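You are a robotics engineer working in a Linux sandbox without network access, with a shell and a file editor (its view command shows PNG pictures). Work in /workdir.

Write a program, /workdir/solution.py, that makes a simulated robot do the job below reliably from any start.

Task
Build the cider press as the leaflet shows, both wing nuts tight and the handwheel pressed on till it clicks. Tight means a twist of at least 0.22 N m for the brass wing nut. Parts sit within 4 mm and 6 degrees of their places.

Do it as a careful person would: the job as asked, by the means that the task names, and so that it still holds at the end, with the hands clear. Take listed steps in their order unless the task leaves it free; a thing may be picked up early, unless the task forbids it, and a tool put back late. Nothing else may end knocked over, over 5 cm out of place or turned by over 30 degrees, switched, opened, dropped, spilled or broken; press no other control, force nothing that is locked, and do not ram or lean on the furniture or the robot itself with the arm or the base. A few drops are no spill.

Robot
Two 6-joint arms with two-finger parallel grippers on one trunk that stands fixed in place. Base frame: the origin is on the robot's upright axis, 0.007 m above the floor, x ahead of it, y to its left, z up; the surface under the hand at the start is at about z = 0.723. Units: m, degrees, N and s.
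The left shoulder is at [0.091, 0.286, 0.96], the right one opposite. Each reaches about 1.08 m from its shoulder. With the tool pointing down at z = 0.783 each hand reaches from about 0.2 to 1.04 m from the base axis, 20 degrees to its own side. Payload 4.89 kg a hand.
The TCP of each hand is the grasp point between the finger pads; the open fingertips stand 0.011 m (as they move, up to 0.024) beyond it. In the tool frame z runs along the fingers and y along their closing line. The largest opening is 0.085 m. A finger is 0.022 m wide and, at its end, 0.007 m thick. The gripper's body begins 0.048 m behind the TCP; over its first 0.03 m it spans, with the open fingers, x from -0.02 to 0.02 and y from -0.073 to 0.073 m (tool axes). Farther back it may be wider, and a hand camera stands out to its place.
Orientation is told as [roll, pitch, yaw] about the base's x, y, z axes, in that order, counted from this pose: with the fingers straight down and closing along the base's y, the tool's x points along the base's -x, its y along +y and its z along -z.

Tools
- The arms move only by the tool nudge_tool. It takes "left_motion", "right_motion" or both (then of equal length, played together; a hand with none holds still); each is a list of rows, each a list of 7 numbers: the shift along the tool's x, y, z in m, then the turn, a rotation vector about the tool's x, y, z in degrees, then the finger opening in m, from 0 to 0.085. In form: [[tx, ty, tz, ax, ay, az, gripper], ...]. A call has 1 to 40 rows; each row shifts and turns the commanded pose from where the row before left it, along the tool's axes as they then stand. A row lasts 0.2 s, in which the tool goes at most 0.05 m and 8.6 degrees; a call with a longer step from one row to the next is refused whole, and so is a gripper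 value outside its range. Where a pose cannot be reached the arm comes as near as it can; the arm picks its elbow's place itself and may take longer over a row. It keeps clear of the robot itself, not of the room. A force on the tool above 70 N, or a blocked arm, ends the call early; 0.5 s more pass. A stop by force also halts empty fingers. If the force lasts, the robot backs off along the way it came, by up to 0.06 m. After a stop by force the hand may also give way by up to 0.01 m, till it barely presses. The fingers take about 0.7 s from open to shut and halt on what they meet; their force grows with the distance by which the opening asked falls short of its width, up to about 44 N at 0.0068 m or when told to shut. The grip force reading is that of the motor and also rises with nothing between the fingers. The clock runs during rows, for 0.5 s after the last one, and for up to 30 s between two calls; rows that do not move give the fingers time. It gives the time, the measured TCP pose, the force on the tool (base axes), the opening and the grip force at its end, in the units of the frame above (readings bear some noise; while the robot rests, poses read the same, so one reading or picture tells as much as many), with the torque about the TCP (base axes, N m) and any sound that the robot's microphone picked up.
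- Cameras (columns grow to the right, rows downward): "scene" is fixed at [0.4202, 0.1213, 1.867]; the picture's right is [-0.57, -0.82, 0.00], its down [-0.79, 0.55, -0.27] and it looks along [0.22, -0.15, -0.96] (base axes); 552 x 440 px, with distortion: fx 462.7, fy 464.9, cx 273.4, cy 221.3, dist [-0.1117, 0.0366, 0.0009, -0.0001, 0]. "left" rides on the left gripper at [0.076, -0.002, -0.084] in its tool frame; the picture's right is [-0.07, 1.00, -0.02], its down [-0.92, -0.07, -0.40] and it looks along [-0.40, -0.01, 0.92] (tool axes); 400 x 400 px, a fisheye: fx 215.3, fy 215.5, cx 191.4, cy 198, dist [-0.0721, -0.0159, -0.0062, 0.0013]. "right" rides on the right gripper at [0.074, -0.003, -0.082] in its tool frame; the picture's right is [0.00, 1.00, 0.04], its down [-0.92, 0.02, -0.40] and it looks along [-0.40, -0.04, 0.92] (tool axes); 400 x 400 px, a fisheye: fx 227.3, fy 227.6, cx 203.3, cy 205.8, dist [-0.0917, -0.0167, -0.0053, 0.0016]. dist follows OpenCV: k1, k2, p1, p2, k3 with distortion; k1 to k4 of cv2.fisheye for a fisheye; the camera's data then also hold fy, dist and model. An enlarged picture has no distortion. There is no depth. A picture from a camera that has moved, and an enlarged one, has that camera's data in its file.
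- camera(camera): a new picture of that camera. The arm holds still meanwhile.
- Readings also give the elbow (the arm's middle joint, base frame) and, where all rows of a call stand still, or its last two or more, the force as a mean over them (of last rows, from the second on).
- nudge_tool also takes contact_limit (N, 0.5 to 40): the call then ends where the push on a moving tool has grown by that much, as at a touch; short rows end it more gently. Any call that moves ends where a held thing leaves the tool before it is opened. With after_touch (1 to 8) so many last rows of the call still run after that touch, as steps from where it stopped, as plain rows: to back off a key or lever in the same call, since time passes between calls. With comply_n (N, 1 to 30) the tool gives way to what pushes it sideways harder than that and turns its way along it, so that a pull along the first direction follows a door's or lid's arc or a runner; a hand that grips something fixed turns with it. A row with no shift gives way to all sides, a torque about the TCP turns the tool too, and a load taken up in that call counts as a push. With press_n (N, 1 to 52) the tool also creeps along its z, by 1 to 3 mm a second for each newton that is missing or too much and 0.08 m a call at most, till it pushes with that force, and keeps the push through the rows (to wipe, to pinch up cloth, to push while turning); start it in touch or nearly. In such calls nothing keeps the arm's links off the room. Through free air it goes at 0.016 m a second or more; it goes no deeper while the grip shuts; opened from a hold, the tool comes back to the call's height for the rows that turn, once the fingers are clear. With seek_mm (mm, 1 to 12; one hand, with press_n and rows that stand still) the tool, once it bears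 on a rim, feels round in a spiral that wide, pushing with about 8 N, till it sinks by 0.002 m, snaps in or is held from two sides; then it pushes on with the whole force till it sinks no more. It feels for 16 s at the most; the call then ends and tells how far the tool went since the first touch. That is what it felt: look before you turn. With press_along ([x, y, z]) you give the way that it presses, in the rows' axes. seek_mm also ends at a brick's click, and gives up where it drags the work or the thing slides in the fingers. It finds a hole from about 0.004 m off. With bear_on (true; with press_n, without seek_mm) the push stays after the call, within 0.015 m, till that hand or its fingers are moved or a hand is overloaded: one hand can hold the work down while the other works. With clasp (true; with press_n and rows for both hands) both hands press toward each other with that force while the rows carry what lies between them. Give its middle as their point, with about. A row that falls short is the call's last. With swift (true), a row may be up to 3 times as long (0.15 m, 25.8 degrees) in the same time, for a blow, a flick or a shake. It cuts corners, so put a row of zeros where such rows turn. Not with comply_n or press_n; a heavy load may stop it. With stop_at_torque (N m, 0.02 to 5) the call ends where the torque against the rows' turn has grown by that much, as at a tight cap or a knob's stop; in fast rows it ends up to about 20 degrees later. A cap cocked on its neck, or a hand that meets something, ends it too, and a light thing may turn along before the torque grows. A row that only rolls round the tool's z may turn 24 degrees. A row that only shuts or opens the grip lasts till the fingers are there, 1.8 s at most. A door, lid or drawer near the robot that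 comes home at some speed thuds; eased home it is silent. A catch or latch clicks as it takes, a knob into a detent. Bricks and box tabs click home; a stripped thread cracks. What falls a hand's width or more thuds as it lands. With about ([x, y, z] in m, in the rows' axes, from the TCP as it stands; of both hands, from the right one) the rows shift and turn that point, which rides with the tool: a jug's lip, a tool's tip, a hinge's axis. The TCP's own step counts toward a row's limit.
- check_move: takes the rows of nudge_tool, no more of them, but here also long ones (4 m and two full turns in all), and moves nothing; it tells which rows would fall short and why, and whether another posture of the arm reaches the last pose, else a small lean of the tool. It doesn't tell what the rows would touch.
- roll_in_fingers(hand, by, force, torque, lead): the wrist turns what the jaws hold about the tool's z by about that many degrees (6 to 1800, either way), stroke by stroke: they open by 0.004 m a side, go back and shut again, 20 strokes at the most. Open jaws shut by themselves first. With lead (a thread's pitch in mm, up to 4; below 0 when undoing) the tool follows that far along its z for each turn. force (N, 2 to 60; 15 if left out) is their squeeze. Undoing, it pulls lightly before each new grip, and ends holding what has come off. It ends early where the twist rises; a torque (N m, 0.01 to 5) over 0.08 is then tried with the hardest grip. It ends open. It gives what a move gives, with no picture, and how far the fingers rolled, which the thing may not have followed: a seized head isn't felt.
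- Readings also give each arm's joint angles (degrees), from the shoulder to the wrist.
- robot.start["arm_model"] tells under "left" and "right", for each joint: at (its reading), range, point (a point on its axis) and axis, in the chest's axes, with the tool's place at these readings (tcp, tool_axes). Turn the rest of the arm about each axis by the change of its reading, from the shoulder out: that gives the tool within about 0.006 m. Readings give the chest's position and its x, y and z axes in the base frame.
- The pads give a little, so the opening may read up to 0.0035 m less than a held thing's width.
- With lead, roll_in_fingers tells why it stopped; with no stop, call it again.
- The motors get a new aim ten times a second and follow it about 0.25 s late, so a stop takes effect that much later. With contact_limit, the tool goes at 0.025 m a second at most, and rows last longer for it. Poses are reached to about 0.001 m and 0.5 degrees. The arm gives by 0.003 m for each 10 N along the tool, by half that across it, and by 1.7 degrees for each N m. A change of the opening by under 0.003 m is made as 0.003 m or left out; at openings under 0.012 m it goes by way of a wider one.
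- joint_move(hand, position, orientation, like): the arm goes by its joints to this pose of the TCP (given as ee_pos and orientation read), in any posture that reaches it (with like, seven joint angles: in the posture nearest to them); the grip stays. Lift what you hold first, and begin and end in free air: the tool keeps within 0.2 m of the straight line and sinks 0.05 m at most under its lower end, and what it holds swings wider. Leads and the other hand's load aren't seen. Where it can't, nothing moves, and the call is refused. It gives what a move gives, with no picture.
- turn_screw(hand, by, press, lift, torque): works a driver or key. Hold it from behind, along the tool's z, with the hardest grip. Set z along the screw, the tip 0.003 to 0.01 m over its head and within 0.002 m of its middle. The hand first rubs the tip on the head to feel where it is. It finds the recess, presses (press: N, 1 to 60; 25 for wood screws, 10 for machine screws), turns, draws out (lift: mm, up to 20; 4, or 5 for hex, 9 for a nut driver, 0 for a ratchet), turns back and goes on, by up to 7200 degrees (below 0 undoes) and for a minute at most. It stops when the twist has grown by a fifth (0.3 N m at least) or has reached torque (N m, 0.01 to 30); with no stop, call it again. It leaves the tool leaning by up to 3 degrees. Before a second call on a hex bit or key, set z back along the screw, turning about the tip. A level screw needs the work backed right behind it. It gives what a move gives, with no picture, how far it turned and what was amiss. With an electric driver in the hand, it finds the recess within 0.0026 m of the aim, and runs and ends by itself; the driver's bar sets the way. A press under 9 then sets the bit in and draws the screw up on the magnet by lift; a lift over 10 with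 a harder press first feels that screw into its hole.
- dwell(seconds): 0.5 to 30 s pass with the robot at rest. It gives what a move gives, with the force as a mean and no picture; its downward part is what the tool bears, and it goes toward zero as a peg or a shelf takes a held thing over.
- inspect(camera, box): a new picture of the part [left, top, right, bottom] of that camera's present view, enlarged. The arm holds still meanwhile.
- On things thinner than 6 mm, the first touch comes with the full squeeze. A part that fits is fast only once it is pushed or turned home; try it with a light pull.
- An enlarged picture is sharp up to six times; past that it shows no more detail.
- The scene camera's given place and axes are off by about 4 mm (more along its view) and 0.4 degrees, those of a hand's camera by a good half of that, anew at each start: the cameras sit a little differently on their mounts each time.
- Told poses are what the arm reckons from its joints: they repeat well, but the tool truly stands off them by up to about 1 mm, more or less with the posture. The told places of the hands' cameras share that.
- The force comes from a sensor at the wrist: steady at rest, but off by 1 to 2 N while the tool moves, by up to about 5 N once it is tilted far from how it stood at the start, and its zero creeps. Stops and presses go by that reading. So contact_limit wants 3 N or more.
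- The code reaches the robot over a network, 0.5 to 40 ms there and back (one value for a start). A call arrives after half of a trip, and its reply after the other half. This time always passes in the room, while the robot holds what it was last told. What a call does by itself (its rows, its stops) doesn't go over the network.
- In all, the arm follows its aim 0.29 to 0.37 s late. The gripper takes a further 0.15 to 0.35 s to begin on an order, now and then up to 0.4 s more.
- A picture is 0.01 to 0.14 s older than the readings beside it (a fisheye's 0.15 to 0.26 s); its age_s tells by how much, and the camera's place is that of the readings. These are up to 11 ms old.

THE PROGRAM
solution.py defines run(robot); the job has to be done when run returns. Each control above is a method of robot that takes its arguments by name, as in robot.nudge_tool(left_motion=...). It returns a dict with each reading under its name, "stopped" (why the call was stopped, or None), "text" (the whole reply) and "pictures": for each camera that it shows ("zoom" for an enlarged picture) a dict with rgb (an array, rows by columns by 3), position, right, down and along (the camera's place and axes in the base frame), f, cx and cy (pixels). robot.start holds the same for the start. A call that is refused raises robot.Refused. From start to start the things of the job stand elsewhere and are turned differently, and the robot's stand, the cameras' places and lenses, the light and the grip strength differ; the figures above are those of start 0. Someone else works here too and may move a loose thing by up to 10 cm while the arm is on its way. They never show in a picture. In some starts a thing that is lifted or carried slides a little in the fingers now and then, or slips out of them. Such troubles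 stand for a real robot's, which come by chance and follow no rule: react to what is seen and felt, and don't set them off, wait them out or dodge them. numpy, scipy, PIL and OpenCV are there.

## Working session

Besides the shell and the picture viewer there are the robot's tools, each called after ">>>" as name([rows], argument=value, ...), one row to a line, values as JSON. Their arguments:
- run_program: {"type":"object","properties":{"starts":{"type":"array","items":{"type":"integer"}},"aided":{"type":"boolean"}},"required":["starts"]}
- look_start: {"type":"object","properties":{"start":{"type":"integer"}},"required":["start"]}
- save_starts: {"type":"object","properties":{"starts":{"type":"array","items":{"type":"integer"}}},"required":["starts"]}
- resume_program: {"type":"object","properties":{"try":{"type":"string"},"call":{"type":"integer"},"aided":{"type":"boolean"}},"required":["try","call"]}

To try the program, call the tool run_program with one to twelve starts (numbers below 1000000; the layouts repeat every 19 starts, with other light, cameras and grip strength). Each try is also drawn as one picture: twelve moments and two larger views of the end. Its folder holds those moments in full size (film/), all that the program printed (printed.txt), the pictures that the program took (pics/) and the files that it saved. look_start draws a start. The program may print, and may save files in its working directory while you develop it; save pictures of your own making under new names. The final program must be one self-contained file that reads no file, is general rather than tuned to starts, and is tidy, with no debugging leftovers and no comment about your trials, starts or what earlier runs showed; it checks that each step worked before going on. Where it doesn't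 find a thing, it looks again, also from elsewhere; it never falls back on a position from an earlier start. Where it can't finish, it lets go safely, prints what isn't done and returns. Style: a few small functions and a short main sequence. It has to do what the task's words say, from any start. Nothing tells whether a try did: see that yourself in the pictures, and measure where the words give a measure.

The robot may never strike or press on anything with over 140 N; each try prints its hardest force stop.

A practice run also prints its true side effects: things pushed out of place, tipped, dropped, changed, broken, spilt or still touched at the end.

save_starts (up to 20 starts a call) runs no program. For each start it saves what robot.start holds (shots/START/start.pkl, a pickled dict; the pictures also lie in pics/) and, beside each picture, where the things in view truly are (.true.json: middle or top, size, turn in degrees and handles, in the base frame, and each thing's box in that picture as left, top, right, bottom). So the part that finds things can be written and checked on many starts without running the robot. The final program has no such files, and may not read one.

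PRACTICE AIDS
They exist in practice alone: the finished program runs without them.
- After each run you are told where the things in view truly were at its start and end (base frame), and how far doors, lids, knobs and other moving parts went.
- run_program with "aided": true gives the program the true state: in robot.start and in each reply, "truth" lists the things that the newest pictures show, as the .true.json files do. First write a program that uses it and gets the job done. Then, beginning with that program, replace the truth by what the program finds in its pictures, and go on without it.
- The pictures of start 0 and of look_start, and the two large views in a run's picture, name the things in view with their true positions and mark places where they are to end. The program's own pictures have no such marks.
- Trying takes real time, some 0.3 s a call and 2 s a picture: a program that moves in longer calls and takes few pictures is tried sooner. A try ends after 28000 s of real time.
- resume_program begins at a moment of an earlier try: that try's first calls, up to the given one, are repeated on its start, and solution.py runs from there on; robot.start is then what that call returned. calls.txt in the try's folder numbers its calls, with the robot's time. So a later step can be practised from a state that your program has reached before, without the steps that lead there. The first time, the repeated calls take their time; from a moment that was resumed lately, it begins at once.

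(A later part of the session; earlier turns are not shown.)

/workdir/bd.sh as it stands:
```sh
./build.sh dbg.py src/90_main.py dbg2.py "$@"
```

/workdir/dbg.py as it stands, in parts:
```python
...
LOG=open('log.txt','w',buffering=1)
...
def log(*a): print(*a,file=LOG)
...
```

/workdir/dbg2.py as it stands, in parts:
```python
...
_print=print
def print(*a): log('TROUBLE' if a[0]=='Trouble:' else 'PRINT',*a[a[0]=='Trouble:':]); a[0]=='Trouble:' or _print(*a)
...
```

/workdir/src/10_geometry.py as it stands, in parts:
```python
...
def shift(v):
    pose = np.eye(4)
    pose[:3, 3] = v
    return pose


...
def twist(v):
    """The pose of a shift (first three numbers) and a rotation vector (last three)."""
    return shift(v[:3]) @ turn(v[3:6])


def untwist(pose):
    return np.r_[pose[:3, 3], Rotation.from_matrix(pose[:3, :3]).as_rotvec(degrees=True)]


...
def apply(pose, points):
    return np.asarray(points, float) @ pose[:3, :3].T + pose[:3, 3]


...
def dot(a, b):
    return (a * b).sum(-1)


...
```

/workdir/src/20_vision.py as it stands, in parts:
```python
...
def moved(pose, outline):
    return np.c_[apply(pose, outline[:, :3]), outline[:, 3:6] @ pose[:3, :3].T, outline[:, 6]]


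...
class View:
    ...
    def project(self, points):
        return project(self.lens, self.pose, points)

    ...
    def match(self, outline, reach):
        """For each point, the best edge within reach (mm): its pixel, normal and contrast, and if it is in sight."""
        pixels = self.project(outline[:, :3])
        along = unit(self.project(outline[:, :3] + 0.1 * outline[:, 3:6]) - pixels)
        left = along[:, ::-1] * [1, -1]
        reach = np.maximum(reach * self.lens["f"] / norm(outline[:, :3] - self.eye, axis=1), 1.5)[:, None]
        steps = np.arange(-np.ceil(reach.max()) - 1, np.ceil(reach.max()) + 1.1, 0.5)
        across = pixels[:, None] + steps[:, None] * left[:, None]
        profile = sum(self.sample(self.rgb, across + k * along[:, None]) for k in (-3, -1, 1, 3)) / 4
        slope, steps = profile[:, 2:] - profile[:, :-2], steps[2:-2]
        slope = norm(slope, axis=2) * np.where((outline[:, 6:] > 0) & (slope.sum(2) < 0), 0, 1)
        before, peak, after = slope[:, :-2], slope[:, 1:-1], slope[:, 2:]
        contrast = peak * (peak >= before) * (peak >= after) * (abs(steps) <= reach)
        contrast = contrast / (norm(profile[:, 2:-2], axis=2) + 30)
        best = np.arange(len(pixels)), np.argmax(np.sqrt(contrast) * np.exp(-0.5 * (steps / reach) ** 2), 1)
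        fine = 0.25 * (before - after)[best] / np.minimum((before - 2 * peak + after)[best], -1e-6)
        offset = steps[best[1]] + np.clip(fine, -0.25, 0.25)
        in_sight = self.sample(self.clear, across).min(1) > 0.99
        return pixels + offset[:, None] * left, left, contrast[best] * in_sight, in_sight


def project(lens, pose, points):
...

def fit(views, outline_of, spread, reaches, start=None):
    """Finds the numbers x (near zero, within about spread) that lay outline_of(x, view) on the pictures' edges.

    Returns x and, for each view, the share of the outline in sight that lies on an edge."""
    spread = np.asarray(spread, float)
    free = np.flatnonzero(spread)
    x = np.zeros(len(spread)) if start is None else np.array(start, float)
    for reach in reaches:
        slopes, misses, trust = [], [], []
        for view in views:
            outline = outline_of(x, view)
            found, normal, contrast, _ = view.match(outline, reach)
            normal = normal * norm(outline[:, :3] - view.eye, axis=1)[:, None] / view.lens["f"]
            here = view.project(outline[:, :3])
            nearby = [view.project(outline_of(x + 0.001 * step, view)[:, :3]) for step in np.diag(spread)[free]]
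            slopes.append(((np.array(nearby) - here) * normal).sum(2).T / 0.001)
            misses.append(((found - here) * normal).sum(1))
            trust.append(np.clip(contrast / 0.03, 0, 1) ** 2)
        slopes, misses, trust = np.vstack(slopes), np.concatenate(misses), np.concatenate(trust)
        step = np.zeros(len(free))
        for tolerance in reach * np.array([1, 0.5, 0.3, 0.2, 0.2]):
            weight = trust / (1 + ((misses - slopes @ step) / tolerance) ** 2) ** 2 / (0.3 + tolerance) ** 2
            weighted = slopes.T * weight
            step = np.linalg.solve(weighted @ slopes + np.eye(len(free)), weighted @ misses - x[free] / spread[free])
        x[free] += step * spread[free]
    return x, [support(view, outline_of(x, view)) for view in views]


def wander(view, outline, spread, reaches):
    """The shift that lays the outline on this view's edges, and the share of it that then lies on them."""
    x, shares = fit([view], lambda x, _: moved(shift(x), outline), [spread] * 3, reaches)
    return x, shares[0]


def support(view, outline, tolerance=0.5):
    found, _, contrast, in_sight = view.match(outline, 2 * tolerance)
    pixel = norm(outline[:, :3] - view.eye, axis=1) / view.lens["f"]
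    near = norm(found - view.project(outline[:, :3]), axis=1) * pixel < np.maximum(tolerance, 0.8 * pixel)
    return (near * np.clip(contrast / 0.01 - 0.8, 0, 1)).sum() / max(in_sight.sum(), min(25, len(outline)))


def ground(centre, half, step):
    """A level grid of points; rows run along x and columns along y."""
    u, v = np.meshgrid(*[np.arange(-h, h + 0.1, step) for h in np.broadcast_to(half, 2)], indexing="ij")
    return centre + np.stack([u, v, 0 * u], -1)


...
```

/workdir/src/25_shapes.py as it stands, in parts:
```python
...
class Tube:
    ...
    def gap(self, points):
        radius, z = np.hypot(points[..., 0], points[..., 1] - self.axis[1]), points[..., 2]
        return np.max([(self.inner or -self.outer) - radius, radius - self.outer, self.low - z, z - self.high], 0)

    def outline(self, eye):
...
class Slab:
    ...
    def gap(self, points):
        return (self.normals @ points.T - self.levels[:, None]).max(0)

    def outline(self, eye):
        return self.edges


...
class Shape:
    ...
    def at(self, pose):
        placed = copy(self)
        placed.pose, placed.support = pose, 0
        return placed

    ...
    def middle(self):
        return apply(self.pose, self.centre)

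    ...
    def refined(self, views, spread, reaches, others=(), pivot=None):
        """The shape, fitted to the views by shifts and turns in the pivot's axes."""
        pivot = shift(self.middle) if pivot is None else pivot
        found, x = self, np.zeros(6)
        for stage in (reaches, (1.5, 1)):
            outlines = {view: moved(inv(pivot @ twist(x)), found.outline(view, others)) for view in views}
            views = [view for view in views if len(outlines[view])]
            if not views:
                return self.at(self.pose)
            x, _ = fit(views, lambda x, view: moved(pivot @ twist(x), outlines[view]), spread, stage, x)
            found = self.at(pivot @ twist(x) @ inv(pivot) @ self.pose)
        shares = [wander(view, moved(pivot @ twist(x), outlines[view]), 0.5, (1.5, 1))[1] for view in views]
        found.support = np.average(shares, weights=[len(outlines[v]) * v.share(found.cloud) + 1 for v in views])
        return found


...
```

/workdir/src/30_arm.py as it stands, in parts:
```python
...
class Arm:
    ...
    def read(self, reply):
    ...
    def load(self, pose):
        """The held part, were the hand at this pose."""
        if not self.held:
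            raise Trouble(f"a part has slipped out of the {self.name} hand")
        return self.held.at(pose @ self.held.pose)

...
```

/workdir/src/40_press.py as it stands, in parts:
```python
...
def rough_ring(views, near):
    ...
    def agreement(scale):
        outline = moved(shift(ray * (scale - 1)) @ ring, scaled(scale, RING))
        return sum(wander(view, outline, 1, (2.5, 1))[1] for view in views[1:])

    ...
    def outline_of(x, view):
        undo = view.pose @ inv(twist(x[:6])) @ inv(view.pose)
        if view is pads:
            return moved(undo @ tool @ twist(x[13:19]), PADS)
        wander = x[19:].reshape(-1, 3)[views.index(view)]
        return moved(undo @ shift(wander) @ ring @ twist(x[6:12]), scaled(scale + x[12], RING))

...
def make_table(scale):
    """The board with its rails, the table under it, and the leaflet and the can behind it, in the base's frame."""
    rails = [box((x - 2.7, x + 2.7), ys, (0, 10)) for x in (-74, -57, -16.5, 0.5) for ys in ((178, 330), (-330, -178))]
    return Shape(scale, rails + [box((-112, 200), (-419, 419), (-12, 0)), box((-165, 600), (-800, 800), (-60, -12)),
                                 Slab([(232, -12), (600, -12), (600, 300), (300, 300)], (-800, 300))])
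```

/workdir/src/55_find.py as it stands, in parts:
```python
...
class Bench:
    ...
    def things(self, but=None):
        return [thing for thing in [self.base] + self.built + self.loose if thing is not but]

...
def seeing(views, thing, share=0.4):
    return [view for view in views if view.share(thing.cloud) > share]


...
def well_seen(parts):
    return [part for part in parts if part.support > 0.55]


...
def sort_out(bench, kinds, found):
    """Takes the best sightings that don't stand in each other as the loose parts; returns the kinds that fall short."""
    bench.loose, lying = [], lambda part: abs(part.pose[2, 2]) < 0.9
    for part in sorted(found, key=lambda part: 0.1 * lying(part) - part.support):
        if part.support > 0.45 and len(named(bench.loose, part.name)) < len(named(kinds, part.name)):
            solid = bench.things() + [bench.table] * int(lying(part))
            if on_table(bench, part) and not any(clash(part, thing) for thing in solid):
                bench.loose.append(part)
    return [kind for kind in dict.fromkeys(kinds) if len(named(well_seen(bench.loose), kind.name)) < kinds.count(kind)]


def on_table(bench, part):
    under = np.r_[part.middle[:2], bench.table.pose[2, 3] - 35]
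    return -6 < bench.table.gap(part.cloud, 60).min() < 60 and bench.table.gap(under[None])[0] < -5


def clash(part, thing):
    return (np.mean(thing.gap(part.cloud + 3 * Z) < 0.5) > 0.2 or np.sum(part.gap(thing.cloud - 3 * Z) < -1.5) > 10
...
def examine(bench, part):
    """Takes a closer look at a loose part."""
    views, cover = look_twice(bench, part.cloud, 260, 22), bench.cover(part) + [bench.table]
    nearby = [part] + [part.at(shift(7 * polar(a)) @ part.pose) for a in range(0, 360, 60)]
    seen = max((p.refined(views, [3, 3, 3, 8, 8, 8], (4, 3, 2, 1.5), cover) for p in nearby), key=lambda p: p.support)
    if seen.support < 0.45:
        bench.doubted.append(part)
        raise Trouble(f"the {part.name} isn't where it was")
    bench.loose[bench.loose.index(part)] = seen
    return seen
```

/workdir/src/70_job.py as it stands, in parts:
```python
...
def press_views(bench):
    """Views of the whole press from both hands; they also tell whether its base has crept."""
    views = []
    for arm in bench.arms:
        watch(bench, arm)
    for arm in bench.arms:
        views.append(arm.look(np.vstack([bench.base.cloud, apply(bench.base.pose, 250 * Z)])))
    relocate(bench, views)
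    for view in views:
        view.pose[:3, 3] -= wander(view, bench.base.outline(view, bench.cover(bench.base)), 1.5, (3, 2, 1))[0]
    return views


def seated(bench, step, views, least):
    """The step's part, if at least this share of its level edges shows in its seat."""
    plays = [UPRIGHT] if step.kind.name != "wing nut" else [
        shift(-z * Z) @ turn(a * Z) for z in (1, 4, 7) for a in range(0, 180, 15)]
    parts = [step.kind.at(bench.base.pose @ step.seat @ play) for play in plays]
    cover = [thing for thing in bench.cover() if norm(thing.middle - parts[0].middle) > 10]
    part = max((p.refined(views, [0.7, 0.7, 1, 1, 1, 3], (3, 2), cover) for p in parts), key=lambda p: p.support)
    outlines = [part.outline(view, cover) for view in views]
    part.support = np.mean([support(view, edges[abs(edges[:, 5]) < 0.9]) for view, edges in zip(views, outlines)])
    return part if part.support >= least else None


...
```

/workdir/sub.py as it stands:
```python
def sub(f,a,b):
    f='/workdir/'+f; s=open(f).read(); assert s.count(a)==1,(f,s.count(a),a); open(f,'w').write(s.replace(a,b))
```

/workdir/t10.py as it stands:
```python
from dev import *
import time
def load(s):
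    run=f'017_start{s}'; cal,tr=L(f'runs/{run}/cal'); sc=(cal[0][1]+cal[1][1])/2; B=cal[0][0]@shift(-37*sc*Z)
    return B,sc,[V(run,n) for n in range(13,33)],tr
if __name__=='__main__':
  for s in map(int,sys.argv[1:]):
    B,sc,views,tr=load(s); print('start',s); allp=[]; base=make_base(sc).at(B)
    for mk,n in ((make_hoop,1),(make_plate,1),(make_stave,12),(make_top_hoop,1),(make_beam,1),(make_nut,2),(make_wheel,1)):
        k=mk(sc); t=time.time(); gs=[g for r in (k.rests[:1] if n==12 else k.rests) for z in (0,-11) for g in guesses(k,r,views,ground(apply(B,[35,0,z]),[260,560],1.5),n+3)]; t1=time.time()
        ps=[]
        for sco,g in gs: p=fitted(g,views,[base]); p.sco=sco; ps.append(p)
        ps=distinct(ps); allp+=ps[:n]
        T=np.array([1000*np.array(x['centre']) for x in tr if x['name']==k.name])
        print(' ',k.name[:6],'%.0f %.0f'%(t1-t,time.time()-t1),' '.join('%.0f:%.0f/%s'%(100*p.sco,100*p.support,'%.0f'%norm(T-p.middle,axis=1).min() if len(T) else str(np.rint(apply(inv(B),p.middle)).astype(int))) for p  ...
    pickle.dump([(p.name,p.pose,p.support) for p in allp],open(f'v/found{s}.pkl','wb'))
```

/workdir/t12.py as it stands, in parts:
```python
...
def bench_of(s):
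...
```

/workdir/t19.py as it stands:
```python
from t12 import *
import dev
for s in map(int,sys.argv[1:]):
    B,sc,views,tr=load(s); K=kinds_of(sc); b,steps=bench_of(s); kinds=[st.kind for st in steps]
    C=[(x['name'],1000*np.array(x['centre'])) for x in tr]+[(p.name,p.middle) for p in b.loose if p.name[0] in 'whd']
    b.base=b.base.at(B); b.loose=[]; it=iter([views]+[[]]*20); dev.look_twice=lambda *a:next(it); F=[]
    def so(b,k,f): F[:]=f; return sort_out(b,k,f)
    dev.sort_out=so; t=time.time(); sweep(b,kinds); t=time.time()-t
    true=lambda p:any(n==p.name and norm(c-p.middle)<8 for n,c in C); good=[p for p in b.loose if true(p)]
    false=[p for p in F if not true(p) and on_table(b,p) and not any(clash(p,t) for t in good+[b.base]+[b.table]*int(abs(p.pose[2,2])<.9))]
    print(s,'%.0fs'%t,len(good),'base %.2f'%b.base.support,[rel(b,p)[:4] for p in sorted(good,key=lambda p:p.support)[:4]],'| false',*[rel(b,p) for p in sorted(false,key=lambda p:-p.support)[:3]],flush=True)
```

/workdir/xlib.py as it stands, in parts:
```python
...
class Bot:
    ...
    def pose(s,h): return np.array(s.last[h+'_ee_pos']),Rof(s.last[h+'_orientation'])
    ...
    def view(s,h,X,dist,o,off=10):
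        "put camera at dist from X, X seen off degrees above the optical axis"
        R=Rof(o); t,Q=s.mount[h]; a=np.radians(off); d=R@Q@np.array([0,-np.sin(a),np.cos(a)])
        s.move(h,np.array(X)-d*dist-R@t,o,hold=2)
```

```bash
cd /workdir && python3 - <<'EOF'
from sub import sub
s=open('src/20_vision.py').read(); a=s.index('def support('); b=s.index('def ground(')
s=s[:a]+'''def support(view, outline, tolerance=0.5):
    """The share of the outline in sight that lies on an edge, with edges of all directions counting alike."""
    found, normal, contrast, in_sight = view.match(outline, 2 * tolerance)
    pixel = norm(outline[:, :3] - view.eye, axis=1) / view.lens["f"]
    near = norm(found - view.project(outline[:, :3]), axis=1) * pixel < np.maximum(tolerance, 0.8 * pixel)
    hit, seen = (normal.T * weight @ normal for weight in (near * np.clip(contrast / 0.01 - 0.8, 0, 1), in_sight))
    return np.sqrt(abs(np.linalg.det(hit) / np.linalg.det(seen + np.eye(2))))


'''+s[b:]
open('src/20_vision.py','w').write(s)
sub('src/25_shapes.py','0.5, (1.5, 1))[1]','0.5, (2, 1))[1]')
sub('src/70_job.py','''    outlines = [part.outline(view, cover) for view in views]
    part.support = np.mean([support(view, edges[abs(edges[:, 5]) < 0.9]) for view, edges in zip(views, outlines)])
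''','')
sub('src/70_job.py','of its level edges','of its outline')
EOF
export OMP_NUM_THREADS=1; python3 t19.py 1 2 4 6 26 & python3 t19.py 3 9 10 13 18; wait
```

```text
1 94s 19 base 0.67 ['oa57', 'oa58', 'bl60', 'sc63'] | false wi47[-39, -418, 32, 94] oa46[-67, 250, 8, 90] wi43[166, -209, 26, 68]
2 30s 19 base 0.76 ['wi62', 'oa64', 'sc65', 'oa65'] | false oa50[-65, 253, 9, 92] oa50[-39, 236, 49, 2] oa49[-9, -244, 16, 90]
3 152s 19 base 0.66 ['oa54', 'wi56', 'oa58', 'oa60'] | false oa51[-62, -207, 49, 3] oa51[-62, -207, 49, 3] oa51[-66, -247, 8, 90]
4 30s 19 base 0.74 ['wi60', 'wi63', 'oa66', 'oa66'] | false oa41[137, 423, 15, 91] wi37[75, -186, 0, 11] wi36[167, 15, 13, 9]
9 42s 19 base 0.65 ['oa56', 'oa57', 'oa57', 'oa57'] | false wi47[-41, -444, 2, 113] oa45[-164, 225, 52, 5] wi45[-44, -438, -4, 93]
10 33s 19 base 0.78 ['wi57', 'oa60', 'oa62', 'oa64'] | false oa53[-65, 267, 14, 102] oa49[-9, -255, 14, 87] oa49[-66, 214, 50, 2]
13 32s 19 base 0.74 ['oa56', 'wi58', 'oa59', 'bl59'] | false oa47[-35, -185, 36, 3] oa47[-17, 218, 38, 1] oa45[-39, -203, 42, 1]
6 109s 17 base 0.65 ['oa57', 'oa61', 'oa62', 'st62'] | false oa58[-68, 245, 26, 94] oa57[-162, -452, 73, 6] oa56[-63, 245, 19, 92]
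26 34s 19 base 0.70 ['oa58', 'oa58', 'ha63', 'oa64'] | false oa51[-65, -210, 13, 89] oa49[-61, -211, 11, 91] oa40[-10, -229, 38, 3]
18 92s 17 base 0.69 ['oa54', 'bl55', 'oa57', 'oa62'] | false oa56[-62, 427, -3, 89] wi56[-126, 392, -1, 2] oa53[-65, 227, 24, 100]
```

```bash
cd /workdir && python3 - <<'EOF'
from sub import sub
sub('src/20_vision.py','contrast = peak * (peak >= before)','contrast = (peak - slope.min(1, keepdims=True)) * (peak >= before)')
sub('src/20_vision.py','np.clip(contrast / 0.01 - 0.8, 0, 1)','np.clip(contrast / 0.008 - 0.8, 0, 1)')
sub('src/40_press.py','(-419, 419), (-12, 0))','(-419, 419), (-50, 0))')
sub('src/55_find.py','''def on_table(bench, part):
    under = np.r_[part.middle[:2], bench.table.pose[2, 3] - 35]
    return -6 < bench.table.gap(part.cloud, 60).min() < 60 and bench.table.gap(under[None])[0] < -5
''','''def on_table(bench, part):
    """Whether the part rests on the table or on something that stands there."""
    under = np.r_[part.middle[:2], bench.table.pose[2, 3] - 35]
    gaps = [thing.gap(part.cloud).min() for thing in [bench.table] + bench.things()]
    return gaps[0] > -6 and min(gaps) < 6 and bench.table.gap(under[None])[0] < -8
''')
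sub('t19.py',"'| false'","'missed',[(n[:2],apply(inv(B),c).round()) for n,c in C if not any(norm(c-p.middle)<8 for p in b.loose)],'| false'")
EOF
export OMP_NUM_THREADS=1; python3 t19.py 1 2 4 6 26 & python3 t19.py 3 9 10 13 18; wait
```

```text
1 92s 19 base 0.68 ['oa58', 'oa58', 'bl60', 'sc61'] missed [] | false wi43[166, -209, 26, 68] oa41[229, -51, 2, 93] oa39[-67, 250, 9, 91]
2 31s 19 base 0.75 ['oa56', 'wi60', 'oa63', 'sc64'] missed [] | false oa43[-65, 253, 9, 93] wi40[139, 234, 8, 97] wi38[140, 246, 7, 97]
3 150s 19 base 0.66 ['oa53', 'wi55', 'oa58', 'oa58'] missed [] | false oa51[-66, -242, 57, 1] oa48[-66, -247, 8, 90] oa48[-66, -247, 8, 90]
4 30s 19 base 0.73 ['wi57', 'wi61', 'oa65', 'oa65'] missed [] | false wi34[135, 218, 9, 101] wi34[-79, 227, 9, 2] oa30[137, 423, 15, 92]
9 86s 19 base 0.64 ['oa52', 'oa54', 'oa56', 'oa56'] missed [] | false oa46[-64, 282, 22, 95] wi44[-41, -444, 2, 113] oa42[-28, -212, 51, 0]
10 29s 19 base 0.78 ['wi57', 'oa60', 'oa62', 'oa63'] missed [] | false oa47[-66, 214, 50, 2] oa31[-65, 257, 14, 92] oa28[-31, 240, 4, 90]
6 137s 18 base 0.65 ['oa51', 'oa55', 'oa60', 'st61'] missed [('sc', array([164.,  27.,  44.]))] | false oa55[-63, 245, 20, 93] oa52[-68, 245, 26, 94] oa42[-67, 247, 15, 86]
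13 30s 19 base 0.74 ['wi56', 'oa56', 'oa59', 'bl61'] missed [] | false oa32[-37, -189, 47, 2] wi30[203, 235, -2, 100] oa29[147, 478, -4, 92]
26 42s 19 base 0.70 ['oa55', 'oa58', 'ha63', 'sc65'] missed [] | false oa46[-65, -210, 13, 89] oa37[-62, 418, 1, 91] oa37[-62, 418, 1, 91]
18 90s 18 base 0.69 ['oa45', 'oa53', 'oa54', 'bl60'] missed [('wi', array([-13., 231.,  13.]))] | false wi55[-126, 393, -1, 2] oa53[-17, 250, 20, 93] oa49[-81, -226, 34, 85]
```

```bash
cd /workdir && cat e8.py | head -30; cat > t17.py <<'EOF'
from t12 import *
for s in (1,3,6,9,10,18):
    b,_=bench_of(s); B,sc,views,tr=load(s); c=L(f'runs/017_start{s}/cal')[0]; p=b.base.at(B)
    print(s,untwist(inv(c[0][0])@c[1][0]).round(1),round(c[0][1]-c[1][1],3),[(views.index(v),*[np.round(q,2).tolist() for q in wander(v,p.outline(v),2,(5,3,2,1))]) for v in seeing(views,p,.45)])
EOF
OMP_NUM_THREADS=1 python3 t17.py
```

```text
def run(robot):
    arms=[Arm(robot,n) for n in ('left','right')]
    park=lambda a:a.move(shift([520,a.side*480,1100])@DOWN)
    for a in arms: park(a)
    near=green_disc([View(p) for p in robot.start['pictures'].values()],ground(np.array([800,50,778]),[300,500],3))
    for a in arms:
        a.ring,a.scale=survey_ring(a,near,360); log(untwist(a.ring),a.scale,untwist(a.fix)); park(a)
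    B=a.ring@shift(-37*a.scale*Z)
    tiles=[apply(B,[x,y,0]) for y in (-440,-230,0,230,440) for x in (-60,140)]
    for a in arms:
        for c in tiles:
            if a is not min(arms,key=lambda b:norm(b.shoulder-c)): continue
            for aside in (13,-13):
                a.move(a.viewpoint(c,430,8,aside,-heading(c-a.shoulder)),rest=2); show(a)
                v=a.look(np.vstack([ground(c,[115,125],10).reshape(-1,3),ground(c+100*Z,[80,100],10).reshape(-1,3)])); log(v.n,v.rgb.shape,v.lens['f'],v.eye-c)
        park(a)
    pickle.dump(([(a.ring,a.scale) for a in arms],robot.camera(camera='scene')['truth']),open('cal.pkl','wb'))
1 [-0.4  0.7 -2.1  0.   0.  -0.3] -0.003 [(0, [-0.18, -0.77, -0.36], 0.76), (1, [0.32, 1.01, -0.07], 0.79), (2, [0.34, -0.98, -0.34], 0.78), (3, [0.57, 0.29, -0.42], 0.83)]
3 [-0.1  0.9 -0.3  0.   0.   0.1] -0.001 [(0, [-0.13, -0.08, -0.46], 0.73), (1, [0.52, 0.48, -0.41], 0.74), (2, [-0.28, 0.05, -0.25], 0.83), (3, [0.25, -0.39, -0.1], 0.75)]
6 [-0.4  1.5  0.1  0.   0.   0. ] 0.001 [(16, [-0.98, 1.16, -0.04], 0.79), (17, [-0.41, 0.98, -0.44], 0.8), (18, [1.45, 2.6, 1.39], 0.8), (19, [-0.2, 1.16, -0.51], 0.86)]
9 [-0.4  0.6 -0.7  0.   0.  -0.1] -0.002 [(0, [-0.12, -0.58, 0.67], 0.73), (1, [0.05, 0.57, -0.76], 0.69), (2, [0.63, -0.33, 0.47], 0.72), (3, [0.8, 0.84, -0.45], 0.74)]
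10 [ 0.8  0.8  1.   0.   0.  -0.1] 0.002 [(16, [0.26, 1.85, 0.94], 0.79), (17, [0.92, 1.1, 0.53], 0.81), (18, [1.27, 0.81, 0.78], 0.84), (19, [1.24, 0.27, 0.7], 0.92)]
18 [ 1.  -1.  -0.7  0.   0.   0.1] -0.005 [(16, [0.56, -1.13, -0.21], 0.8), (17, [0.27, -1.21, -0.23], 0.76), (18, [1.04, -1.3, -0.7], 0.84), (19, [0.35, -0.57, 0.21], 0.86)]
```

```bash
cd /workdir && python3 - <<'EOF'
from sub import sub
s=open('src/20_vision.py').read(); a=s.index('def fit('); b=s.index('def support(')
s=s[:a]+'''def fit(views, outline_of, spread, reaches, start=None, wander=0):
    """Finds the numbers x (near zero, within about spread) that lay outline_of(x, view) on the pictures' edges.

    Each view may be off to the side by about wander. Returns x and each view's support for the outline."""
    spread = np.asarray(spread, float)
    free, drifts = np.flatnonzero(spread), np.zeros((len(views), 2))
    x = np.zeros(len(spread)) if start is None else np.array(start, float)
    laid = lambda x, view: moved(shift(wander * view.pose[:3, :2] @ drifts[views.index(view)]), outline_of(x, view))
    for reach in reaches:
        slopes, misses, trust = [], [], []
        for view, own in zip(views, np.eye(len(views))):
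            outline = laid(x, view)
            found, normal, contrast, _ = view.match(outline, reach)
            in_mm = normal * norm(outline[:, :3] - view.eye, axis=1)[:, None] / view.lens["f"]
            here = view.project(outline[:, :3])
            nearby = view.project(np.array([laid(x + 0.001 * step, view)[:, :3] for step in np.diag(spread)[free]]))
            slopes.append(np.c_[dot(nearby - here, in_mm).T / 0.001, np.kron(own, wander * normal)])
            misses.append(dot(found - here, in_mm))
            trust.append(np.clip(contrast / 0.03, 0, 1) ** 2)
        slopes, misses, trust = np.vstack(slopes), np.concatenate(misses), np.concatenate(trust)
        so_far = np.r_[x[free] / spread[free], drifts.ravel()]
        step = 0 * so_far
        for tolerance in reach * np.array([1, 0.5, 0.3, 0.2, 0.2]):
            weighted = slopes.T * trust / (1 + ((misses - slopes @ step) / tolerance) ** 2) ** 2 / (0.3 + tolerance) ** 2
            step = np.linalg.solve(weighted @ slopes + np.eye(len(step)), weighted @ misses - so_far)
        x[free] += step[:len(free)] * spread[free]
        drifts += step[len(free):].reshape(-1, 2)
    return x, [support(view, laid(x, view)) for view in views]


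def align(view, outline, spread, reaches):
    """The shift that lays the outline on this view's edges, and the view's support for it."""
    x, shares = fit([view], lambda x, _: moved(shift(x), outline), [spread] * 3, reaches)
    return x, shares[0]


'''+s[b:]
open('src/20_vision.py','w').write(s)
sub('src/25_shapes.py','''            x, _ = fit(views, lambda x, view: moved(pivot @ twist(x), outlines[view]), spread, stage, x)
''','''            x, shares = fit(views, lambda x, view: moved(pivot @ twist(x), outlines[view]), spread, stage, x, 0.3)
''')
sub('src/25_shapes.py','''        shares = [wander(view, moved(pivot @ twist(x), outlines[view]), 0.5, (2, 1))[1] for view in views]
''','')
sub('src/40_press.py','sum(wander(view','sum(align(view')
sub('src/70_job.py','-= wander(view','-= align(view')
sub('src/55_find.py','part.support > 0.55','part.support > 0.52')
sub('src/55_find.py','if part.support > 0.45 and','if part.support > 0.38 and')
sub('src/55_find.py','seen.support < 0.45','seen.support < 0.42')
EOF
export OMP_NUM_THREADS=1; python3 t19.py 1 2 4 6 26 & python3 t19.py 3 9 10 13 18; wait; ./bd.sh
```

```text
3 87s 19 base 0.65 ['oa52', 'oa56', 'ha60', 'bl60'] missed [] | false oa50[-63, -207, 49, 3] oa46[-64, -418, 10, 90] oa38[-28, -218, 51, 0]
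1 87s 19 base 0.62 ['bl52', 'oa56', 'wi61', 'oa61'] missed [] | false wi41[166, -209, 26, 67] oa41[-68, 250, 10, 94] oa39[-64, -271, 51, 0]
2 31s 19 base 0.73 ['oa55', 'wi58', 'oa64', 'oa64'] missed [] | false oa41[-65, 276, 12, 91] wi41[134, 230, 7, 91] oa40[-39, 236, 48, 2]
9 41s 19 base 0.63 ['oa53', 'oa54', 'oa58', 'oa58'] missed [] | false wi44[-41, -444, 2, 113] oa43[-29, -212, 52, 0] oa41[-29, -212, 51, 0]
4 32s 19 base 0.72 ['wi57', 'wi61', 'oa64', 'oa66'] missed [] | false oa37[138, 423, 15, 91] wi34[-79, 227, 9, 3] wi30[135, 218, 10, 100]
10 32s 19 base 0.76 ['wi58', 'oa59', 'oa61', 'oa63'] missed [] | false oa47[-66, 215, 50, 2] oa35[109, 424, -3, 86] oa35[-10, -255, 13, 90]
13 32s 19 base 0.74 ['oa54', 'wi55', 'oa57', 'oa64'] missed [] | false wi41[-8, 218, 10, 13] oa37[-37, -189, 47, 2] wi34[69, 246, 8, 124]
18 91s 17 base 0.68 ['oa52', 'oa56', 'bl59', 'oa62'] missed [('oa', array([-50., 299.,  50.])), ('wi', array([-13., 231.,  13.]))] | false oa55[-18, 251, 33, 93] wi53[-126, 392, -2, 1] oa49[-62, 426, 3, 90]
6 146s 19 base 0.65 ['sc45', 'oa50', 'oa59', 'st60'] missed [] | false oa50[-68, 245, 27, 94] oa46[-63, 245, 20, 93] oa45[-67, 245, 13, 92]
26 39s 19 base 0.71 ['oa56', 'oa57', 'oa63', 'ha64'] missed [] | false oa47[-65, -210, 13, 89] oa38[-62, 418, 1, 91] oa38[-62, 418, 1, 91]
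```

```bash
cd /workdir && python3 - <<'EOF'
from sub import sub
sub('src/55_find.py','''    """Whether the part rests on the table or on something that stands there."""''','''    """Whether the part rests on the table or on the press."""''')
sub('src/55_find.py','for thing in [bench.table] + bench.things()]','for thing in [bench.table, bench.base] + bench.built]')
sub('src/55_find.py','min(gaps) < 6','min(gaps) < 8')
sub('src/55_find.py','0.1 * lying(part)','0.15 * lying(part)')
EOF
./bd.sh
```

```text
(no output)
```

>>> run_program(starts=[101,102,103,104])

```text
start 101: the program crashed; ended at 103 s after 66 calls; force stops 0; side effects: none; picture: runs/020_start101/film.png
truly, at the start (base frame, m): drain plate middle [0.884, 0.163, 0.745], turned -151.0 degrees; black foot hoop middle [0.898, 0.369, 0.749], turned 127.0 degrees; steel top hoop middle [0.831, -0.463, 0.741], turned 74.0 degrees; screw beam middle [0.929, -0.031, 0.777], turned 84.0 degrees; oak stave middle [0.708, 0.132, 0.783], turned 85.0 degrees; oak stave middle [0.686, 0.215, 0.783], turned -86.0 degrees; oak stave middle [0.72, 0.275, 0.783], turned -97.0 degrees; oak stave middle [0.769, 0.155, 0.783], turned 86.0 degrees; oak stave middle [0.755, 0.201, 0.783], turned -93.0 degrees; oak stave middle [0.76, 0.292, 0.783], turned 97.0 degrees; oak stave middle [0.681, -0.237, 0.783], turned -91.0 degrees; oak stave middle [0.656, -0.276, 0.783], turned 85.0 degrees; oak stave middle [0.693, -0.343, 0.783], turned 84.0 degrees; oak stave middle [0.739, -0.241, 0.783], turned 86.0 degrees; oak stave middle [0.735, -0.299, 0.783], turned 86.0 degrees; oak stave middle [0.73, -0.357, 0.783], turned -96.0 degrees
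truly, at the end (base frame, m): drain plate middle [0.884, 0.163, 0.745], turned -151.0 degrees; black foot hoop middle [0.898, 0.369, 0.749], turned 127.0 degrees; steel top hoop middle [0.831, -0.463, 0.741], turned 74.0 degrees; screw beam middle [0.929, -0.031, 0.777], turned 84.0 degrees; oak stave middle [0.708, 0.132, 0.783], turned 85.0 degrees; oak stave middle [0.686, 0.215, 0.783], turned -86.0 degrees; oak stave middle [0.72, 0.275, 0.783], turned -97.0 degrees; oak stave middle [0.769, 0.155, 0.783], turned 86.0 degrees; oak stave middle [0.755, 0.201, 0.783], turned -93.0 degrees; oak stave middle [0.76, 0.292, 0.783], turned 97.0 degrees; oak stave middle [0.681, -0.237, 0.783], turned -91.0 degrees; oak stave middle [0.656, -0.276, 0.783], turned 85.0 degrees; oak stave middle [0.693, -0.343, 0.783], turned 84.0 degrees; oak stave middle [0.739, -0.241, 0.783], turned 86.0 degrees; oak stave middle [0.735, -0.299, 0.783], turned 86.0 degrees; oak stave middle [0.73, -0.357, 0.783], turned -96.0 degrees
Traceback (most recent call last):
  File "solution.py", line 1456, in run
    try: _run(Counted(robot))
         ~~~~^^^^^^^^^^^^^^^^
  File "solution.py", line 1382, in run
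    build(bench, steps)
    ~~~~~^^^^^^^^^^^^^^
  File "solution.py", line 1367, in build
    sweep(bench, [step.kind for step in steps])
    ~~~~~^^^^^^^^^^^^^^^^^^^^^^^^^^^^^^^^^^^^^^
  File "solution.py", line 1393, in g
    r=f(*a,**k)
  File "solution.py", line 815, in sweep
    relocate(bench, seeing(views, bench.base, 0.1))
    ~~~~~~~~^^^^^^^^^^^^^^^^^^^^^^^^^^^^^^^^^^^^^^^
  File "solution.py", line 1394, in g
    if after: after(r,*a,**k)
              ~~~~~^^^^^^^^^^
  File "solution.py", line 1415, in <lambda>
    wrap(G,'relocate',before=lambda b,v:_b.__setitem__(0,b.base.pose),after=lambda r,b,v:log('  base sup %.2f'%b.base.support,untwist(inv(_b[0])@b.base.pose).round(1)[[0,1,5]]))
                                                                                         ~~~^^^^^^^^^^^^^^^^^^^^^^^^^^^^^^^^^^^^^^^^^^^^^^^^^^^^^^^^^^^^^^^^^^^^^^^^^^^^^^^^^^^^
  File "solution.py", line 1299, in log
    def log(*a): print(*a,file=LOG)
                 ~~~~~^^^^^^^^^^^^^
TypeError: print() got an unexpected keyword argument 'file'

During handling of the above exception, another exception occurred:

Traceback (most recent call last):
  File "solution.py", line 1457, in run
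    except Exception: log(traceback.format_exc()); raise
                      ~~~^^^^^^^^^^^^^^^^^^^^^^^^
  File "solution.py", line 1299, in log
    def log(*a): print(*a,file=LOG)
                 ~~~~~^^^^^^^^^^^^^
TypeError: print() got an unexpected keyword argument 'file'

During handling of the above exception, another exception occurred:

Traceback (most recent call last):
  File "solution.py", line 1458, in run
    finally: log('END real %.0f'%(time.time()-_t0))
             ~~~^^^^^^^^^^^^^^^^^^^^^^^^^^^^^^^^^^^
  File "solution.py", line 1299, in log
    def log(*a): print(*a,file=LOG)
                 ~~~~~^^^^^^^^^^^^^
TypeError: print() got an unexpected keyword argument 'file'

start 102: the program crashed; ended at 128 s after 72 calls; force stops 0; side effects: none; picture: runs/020_start102/film.png
truly, at the start (base frame, m): drain plate middle [0.975, 0.255, 0.764], turned -168.0 degrees; black foot hoop middle [1.002, 0.408, 0.767], turned -110.0 degrees; steel top hoop middle [0.941, -0.298, 0.759], turned -64.0 degrees; screw beam middle [1.014, 0.03, 0.794], turned -77.0 degrees; oak stave middle [0.811, 0.268, 0.8], turned 86.0 degrees; oak stave middle [0.815, 0.316, 0.8], turned 81.0 degrees; oak stave middle [0.804, 0.364, 0.8], turned 85.0 degrees; oak stave middle [0.858, 0.226, 0.8], turned 70.0 degrees; oak stave middle [0.871, 0.311, 0.8], turned -94.0 degrees; oak stave middle [0.87, 0.395, 0.8], turned 82.0 degrees; oak stave middle [0.756, -0.102, 0.8], turned 83.0 degrees; oak stave middle [0.766, -0.178, 0.8], turned 84.0 degrees; oak stave middle [0.741, -0.232, 0.8], turned 73.0 degrees; oak stave middle [0.825, -0.149, 0.8], turned 85.0 degrees; oak stave middle [0.822, -0.183, 0.8], turned 84.0 degrees; oak stave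 middle [0.79, -0.237, 0.8], turned 97.0 degrees
truly, at the end (base frame, m): drain plate middle [0.973, 0.256, 0.764], turned -168.0 degrees; black foot hoop middle [1.0, 0.408, 0.767], turned -110.0 degrees; steel top hoop middle [0.938, -0.298, 0.759], turned -64.0 degrees; screw beam middle [1.012, 0.03, 0.794], turned -77.0 degrees; oak stave middle [0.807, 0.269, 0.8], turned 86.0 degrees; oak stave middle [0.812, 0.316, 0.8], turned 81.0 degrees; oak stave middle [0.801, 0.364, 0.8], turned 85.0 degrees; oak stave middle [0.855, 0.226, 0.8], turned 70.0 degrees; oak stave middle [0.868, 0.311, 0.8], turned -94.0 degrees; oak stave middle [0.867, 0.395, 0.8], turned 82.0 degrees; oak stave middle [0.753, -0.101, 0.8], turned 83.0 degrees; oak stave middle [0.763, -0.178, 0.8], turned 84.0 degrees; oak stave middle [0.738, -0.232, 0.8], turned 73.0 degrees; oak stave middle [0.822, -0.149, 0.8], turned 85.0 degrees; oak stave middle [0.819, -0.183, 0.8], turned 84.0 degrees; oak stave middle [0.787, -0.236, 0.8], turned 97.0 degrees
Traceback (most recent call last):
  File "solution.py", line 1456, in run
    try: _run(Counted(robot))
         ~~~~^^^^^^^^^^^^^^^^
  File "solution.py", line 1382, in run
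    build(bench, steps)
    ~~~~~^^^^^^^^^^^^^^
  File "solution.py", line 1367, in build
    sweep(bench, [step.kind for step in steps])
    ~~~~~^^^^^^^^^^^^^^^^^^^^^^^^^^^^^^^^^^^^^^
  File "solution.py", line 1393, in g
    r=f(*a,**k)
  File "solution.py", line 815, in sweep
    relocate(bench, seeing(views, bench.base, 0.1))
    ~~~~~~~~^^^^^^^^^^^^^^^^^^^^^^^^^^^^^^^^^^^^^^^
  File "solution.py", line 1394, in g
    if after: after(r,*a,**k)
              ~~~~~^^^^^^^^^^
  File "solution.py", line 1415, in <lambda>
    wrap(G,'relocate',before=lambda b,v:_b.__setitem__(0,b.base.pose),after=lambda r,b,v:log('  base sup %.2f'%b.base.support,untwist(inv(_b[0])@b.base.pose).round(1)[[0,1,5]]))
                                                                                         ~~~^^^^^^^^^^^^^^^^^^^^^^^^^^^^^^^^^^^^^^^^^^^^^^^^^^^^^^^^^^^^^^^^^^^^^^^^^^^^^^^^^^^^
  File "solution.py", line 1299, in log
    def log(*a): print(*a,file=LOG)
                 ~~~~~^^^^^^^^^^^^^
TypeError: print() got an unexpected keyword argument 'file'

During handling of the above exception, another exception occurred:

Traceback (most recent call last):
  File "solution.py", line 1457, in run
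    except Exception: log(traceback.format_exc()); raise
                      ~~~^^^^^^^^^^^^^^^^^^^^^^^^
  File "solution.py", line 1299, in log
    def log(*a): print(*a,file=LOG)
                 ~~~~~^^^^^^^^^^^^^
TypeError: print() got an unexpected keyword argument 'file'

During handling of the above exception, another exception occurred:

Traceback (most recent call last):
  File "solution.py", line 1458, in run
    finally: log('END real %.0f'%(time.time()-_t0))
             ~~~^^^^^^^^^^^^^^^^^^^^^^^^^^^^^^^^^^^
  File "solution.py", line 1299, in log
    def log(*a): print(*a,file=LOG)
                 ~~~~~^^^^^^^^^^^^^
TypeError: print() got an unexpected keyword argument 'file'

start 103: the program crashed; ended at 105 s after 66 calls; force stops 0; side effects: none; picture: runs/020_start103/film.png
truly, at the start (base frame, m): drain plate middle [0.911, 0.287, 0.761], turned -95.0 degrees; black foot hoop middle [1.01, 0.451, 0.761], turned -95.0 degrees; steel top hoop middle [0.886, -0.13, 0.756], turned -66.0 degrees; screw beam middle [0.964, 0.062, 0.792], turned 86.0 degrees; oak stave middle [0.739, 0.282, 0.798], turned 91.0 degrees; oak stave middle [0.738, 0.34, 0.798], turned 91.0 degrees; oak stave middle [0.738, 0.397, 0.798], turned -89.0 degrees; oak stave middle [0.796, 0.283, 0.798], turned 91.0 degrees; oak stave middle [0.775, 0.338, 0.798], turned -110.0 degrees; oak stave middle [0.794, 0.425, 0.798], turned 79.0 degrees; oak stave middle [0.744, -0.085, 0.798], turned 88.0 degrees; oak stave middle [0.745, -0.167, 0.798], turned 91.0 degrees; oak stave middle [0.746, -0.224, 0.798], turned 91.0 degrees; oak stave middle [0.801, -0.109, 0.798], turned 91.0 degrees; oak stave middle [0.785, -0.166, 0.798], turned 84.0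 degrees; oak stave middle [0.785, -0.208, 0.798], turned 85.0 degrees
truly, at the end (base frame, m): drain plate middle [0.911, 0.287, 0.761], turned -95.0 degrees; black foot hoop middle [1.01, 0.451, 0.761], turned -95.0 degrees; steel top hoop middle [0.886, -0.13, 0.756], turned -66.0 degrees; screw beam middle [0.964, 0.062, 0.792], turned 86.0 degrees; oak stave middle [0.739, 0.282, 0.798], turned 91.0 degrees; oak stave middle [0.738, 0.34, 0.798], turned 91.0 degrees; oak stave middle [0.738, 0.397, 0.798], turned -89.0 degrees; oak stave middle [0.796, 0.283, 0.798], turned 91.0 degrees; oak stave middle [0.775, 0.338, 0.798], turned -110.0 degrees; oak stave middle [0.794, 0.425, 0.798], turned 79.0 degrees; oak stave middle [0.744, -0.085, 0.798], turned 88.0 degrees; oak stave middle [0.745, -0.167, 0.798], turned 91.0 degrees; oak stave middle [0.746, -0.224, 0.798], turned 91.0 degrees; oak stave middle [0.801, -0.109, 0.798], turned 91.0 degrees; oak stave middle [0.785, -0.166, 0.798], turned 84.0 degrees; oak stave middle [0.785, -0.208, 0.798], turned 85.0 degrees
Traceback (most recent call last):
  File "solution.py", line 1456, in run
    try: _run(Counted(robot))
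         ~~~~^^^^^^^^^^^^^^^^
  File "solution.py", line 1382, in run
    build(bench, steps)
    ~~~~~^^^^^^^^^^^^^^
  File "solution.py", line 1367, in build
    sweep(bench, [step.kind for step in steps])
    ~~~~~^^^^^^^^^^^^^^^^^^^^^^^^^^^^^^^^^^^^^^
  File "solution.py", line 1393, in g
    r=f(*a,**k)
  File "solution.py", line 815, in sweep
    relocate(bench, seeing(views, bench.base, 0.1))
    ~~~~~~~~^^^^^^^^^^^^^^^^^^^^^^^^^^^^^^^^^^^^^^^
  File "solution.py", line 1394, in g
    if after: after(r,*a,**k)
              ~~~~~^^^^^^^^^^
  File "solution.py", line 1415, in <lambda>
    wrap(G,'relocate',before=lambda b,v:_b.__setitem__(0,b.base.pose),after=lambda r,b,v:log('  base sup %.2f'%b.base.support,untwist(inv(_b[0])@b.base.pose).round(1)[[0,1,5]]))
                                                                                         ~~~^^^^^^^^^^^^^^^^^^^^^^^^^^^^^^^^^^^^^^^^^^^^^^^^^^^^^^^^^^^^^^^^^^^^^^^^^^^^^^^^^^^^
  File "solution.py", line 1299, in log
    def log(*a): print(*a,file=LOG)
                 ~~~~~^^^^^^^^^^^^^
TypeError: print() got an unexpected keyword argument 'file'

During handling of the above exception, another exception occurred:

Traceback (most recent call last):
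  File "solution.py", line 1457, in run
    except Exception: log(traceback.format_exc()); raise
                      ~~~^^^^^^^^^^^^^^^^^^^^^^^^
  File "solution.py", line 1299, in log
    def log(*a): print(*a,file=LOG)
                 ~~~~~^^^^^^^^^^^^^
TypeError: print() got an unexpected keyword argument 'file'

During handling of the above exception, another exception occurred:

Traceback (most recent call last):
  File "solution.py", line 1458, in run
    finally: log('END real %.0f'%(time.time()-_t0))
             ~~~^^^^^^^^^^^^^^^^^^^^^^^^^^^^^^^^^^^
  File "solution.py", line 1299, in log
    def log(*a): print(*a,file=LOG)
                 ~~~~~^^^^^^^^^^^^^
TypeError: print() got an unexpected keyword argument 'file'

start 104: the program crashed; ended at 102 s after 66 calls; force stops 0; side effects: none; picture: runs/020_start104/film.png
truly, at the start (base frame, m): drain plate middle [0.863, 0.278, 0.753], turned 119.0 degrees; black foot hoop middle [0.935, 0.454, 0.757], turned -21.0 degrees; steel top hoop middle [0.872, -0.335, 0.749], turned -41.0 degrees; screw beam middle [0.927, 0.058, 0.786], turned -109.0 degrees; oak stave middle [0.728, 0.286, 0.792], turned 84.0 degrees; oak stave middle [0.733, 0.33, 0.792], turned 84.0 degrees; oak stave middle [0.756, 0.393, 0.792], turned 85.0 degrees; oak stave middle [0.758, 0.274, 0.792], turned 72.0 degrees; oak stave middle [0.793, 0.338, 0.792], turned 84.0 degrees; oak stave middle [0.815, 0.393, 0.792], turned 85.0 degrees; oak stave middle [0.688, -0.115, 0.792], turned -92.0 degrees; oak stave middle [0.682, -0.174, 0.792], turned 84.0 degrees; oak stave middle [0.676, -0.232, 0.792], turned -93.0 degrees; oak stave middle [0.731, -0.109, 0.792], turned 82.0 degrees; oak stave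 middle [0.741, -0.18, 0.792], turned 81.0 degrees; oak stave middle [0.707, -0.242, 0.792], turned -81.0 degrees
truly, at the end (base frame, m): drain plate middle [0.863, 0.278, 0.753], turned 119.0 degrees; black foot hoop middle [0.935, 0.454, 0.757], turned -21.0 degrees; steel top hoop middle [0.872, -0.335, 0.749], turned -41.0 degrees; screw beam middle [0.927, 0.058, 0.786], turned -109.0 degrees; oak stave middle [0.728, 0.286, 0.792], turned 84.0 degrees; oak stave middle [0.733, 0.33, 0.792], turned 84.0 degrees; oak stave middle [0.756, 0.393, 0.792], turned 85.0 degrees; oak stave middle [0.758, 0.274, 0.792], turned 72.0 degrees; oak stave middle [0.793, 0.338, 0.792], turned 84.0 degrees; oak stave middle [0.815, 0.393, 0.792], turned 85.0 degrees; oak stave middle [0.688, -0.115, 0.792], turned -92.0 degrees; oak stave middle [0.682, -0.174, 0.792], turned 84.0 degrees; oak stave middle [0.676, -0.232, 0.792], turned -93.0 degrees; oak stave middle [0.731, -0.109, 0.792], turned 82.0 degrees; oak stave middle [0.741, -0.18, 0.792], turned 81.0 degrees; oak stave middle [0.707, -0.242, 0.792], turned -81.0 degrees
Traceback (most recent call last):
  File "solution.py", line 1456, in run
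    try: _run(Counted(robot))
         ~~~~^^^^^^^^^^^^^^^^
  File "solution.py", line 1382, in run
    build(bench, steps)
    ~~~~~^^^^^^^^^^^^^^
  File "solution.py", line 1367, in build
    sweep(bench, [step.kind for step in steps])
    ~~~~~^^^^^^^^^^^^^^^^^^^^^^^^^^^^^^^^^^^^^^
  File "solution.py", line 1393, in g
    r=f(*a,**k)
  File "solution.py", line 815, in sweep
    relocate(bench, seeing(views, bench.base, 0.1))
    ~~~~~~~~^^^^^^^^^^^^^^^^^^^^^^^^^^^^^^^^^^^^^^^
  File "solution.py", line 1394, in g
    if after: after(r,*a,**k)
              ~~~~~^^^^^^^^^^
  File "solution.py", line 1415, in <lambda>
    wrap(G,'relocate',before=lambda b,v:_b.__setitem__(0,b.base.pose),after=lambda r,b,v:log('  base sup %.2f'%b.base.support,untwist(inv(_b[0])@b.base.pose).round(1)[[0,1,5]]))
                                                                                         ~~~^^^^^^^^^^^^^^^^^^^^^^^^^^^^^^^^^^^^^^^^^^^^^^^^^^^^^^^^^^^^^^^^^^^^^^^^^^^^^^^^^^^^
  File "solution.py", line 1299, in log
    def log(*a): print(*a,file=LOG)
                 ~~~~~^^^^^^^^^^^^^
TypeError: print() got an unexpected keyword argument 'file'

During handling of the above exception, another exception occurred:

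Traceback (most recent call last):
  File "solution.py", line 1457, in run
    except Exception: log(traceback.format_exc()); raise
                      ~~~^^^^^^^^^^^^^^^^^^^^^^^^
  File "solution.py", line 1299, in log
    def log(*a): print(*a,file=LOG)
                 ~~~~~^^^^^^^^^^^^^
TypeError: print() got an unexpected keyword argument 'file'

During handling of the above exception, another exception occurred:

Traceback (most recent call last):
  File "solution.py", line 1458, in run
    finally: log('END real %.0f'%(time.time()-_t0))
             ~~~^^^^^^^^^^^^^^^^^^^^^^^^^^^^^^^^^^^
  File "solution.py", line 1299, in log
    def log(*a): print(*a,file=LOG)
                 ~~~~~^^^^^^^^^^^^^
TypeError: print() got an unexpected keyword argument 'file'
```

```bash
cd /workdir && python3 - <<'EOF'
from sub import sub
sub('dbg.py',"def log(*a): print(*a,file=LOG)","def log(*a): LOG.write(' '.join(map(str,a))+'\\n')")
sub('dbg2.py',"except Exception: log(traceback.format_exc()); raise","except Exception as e: log(traceback.format_exc()); _print('CRASH',repr(e)[:200])")
EOF
./bd.sh; python3 -m pyflakes solution.py 2>&1 | head
```

```text
python3.13: No module named pyflakes
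```

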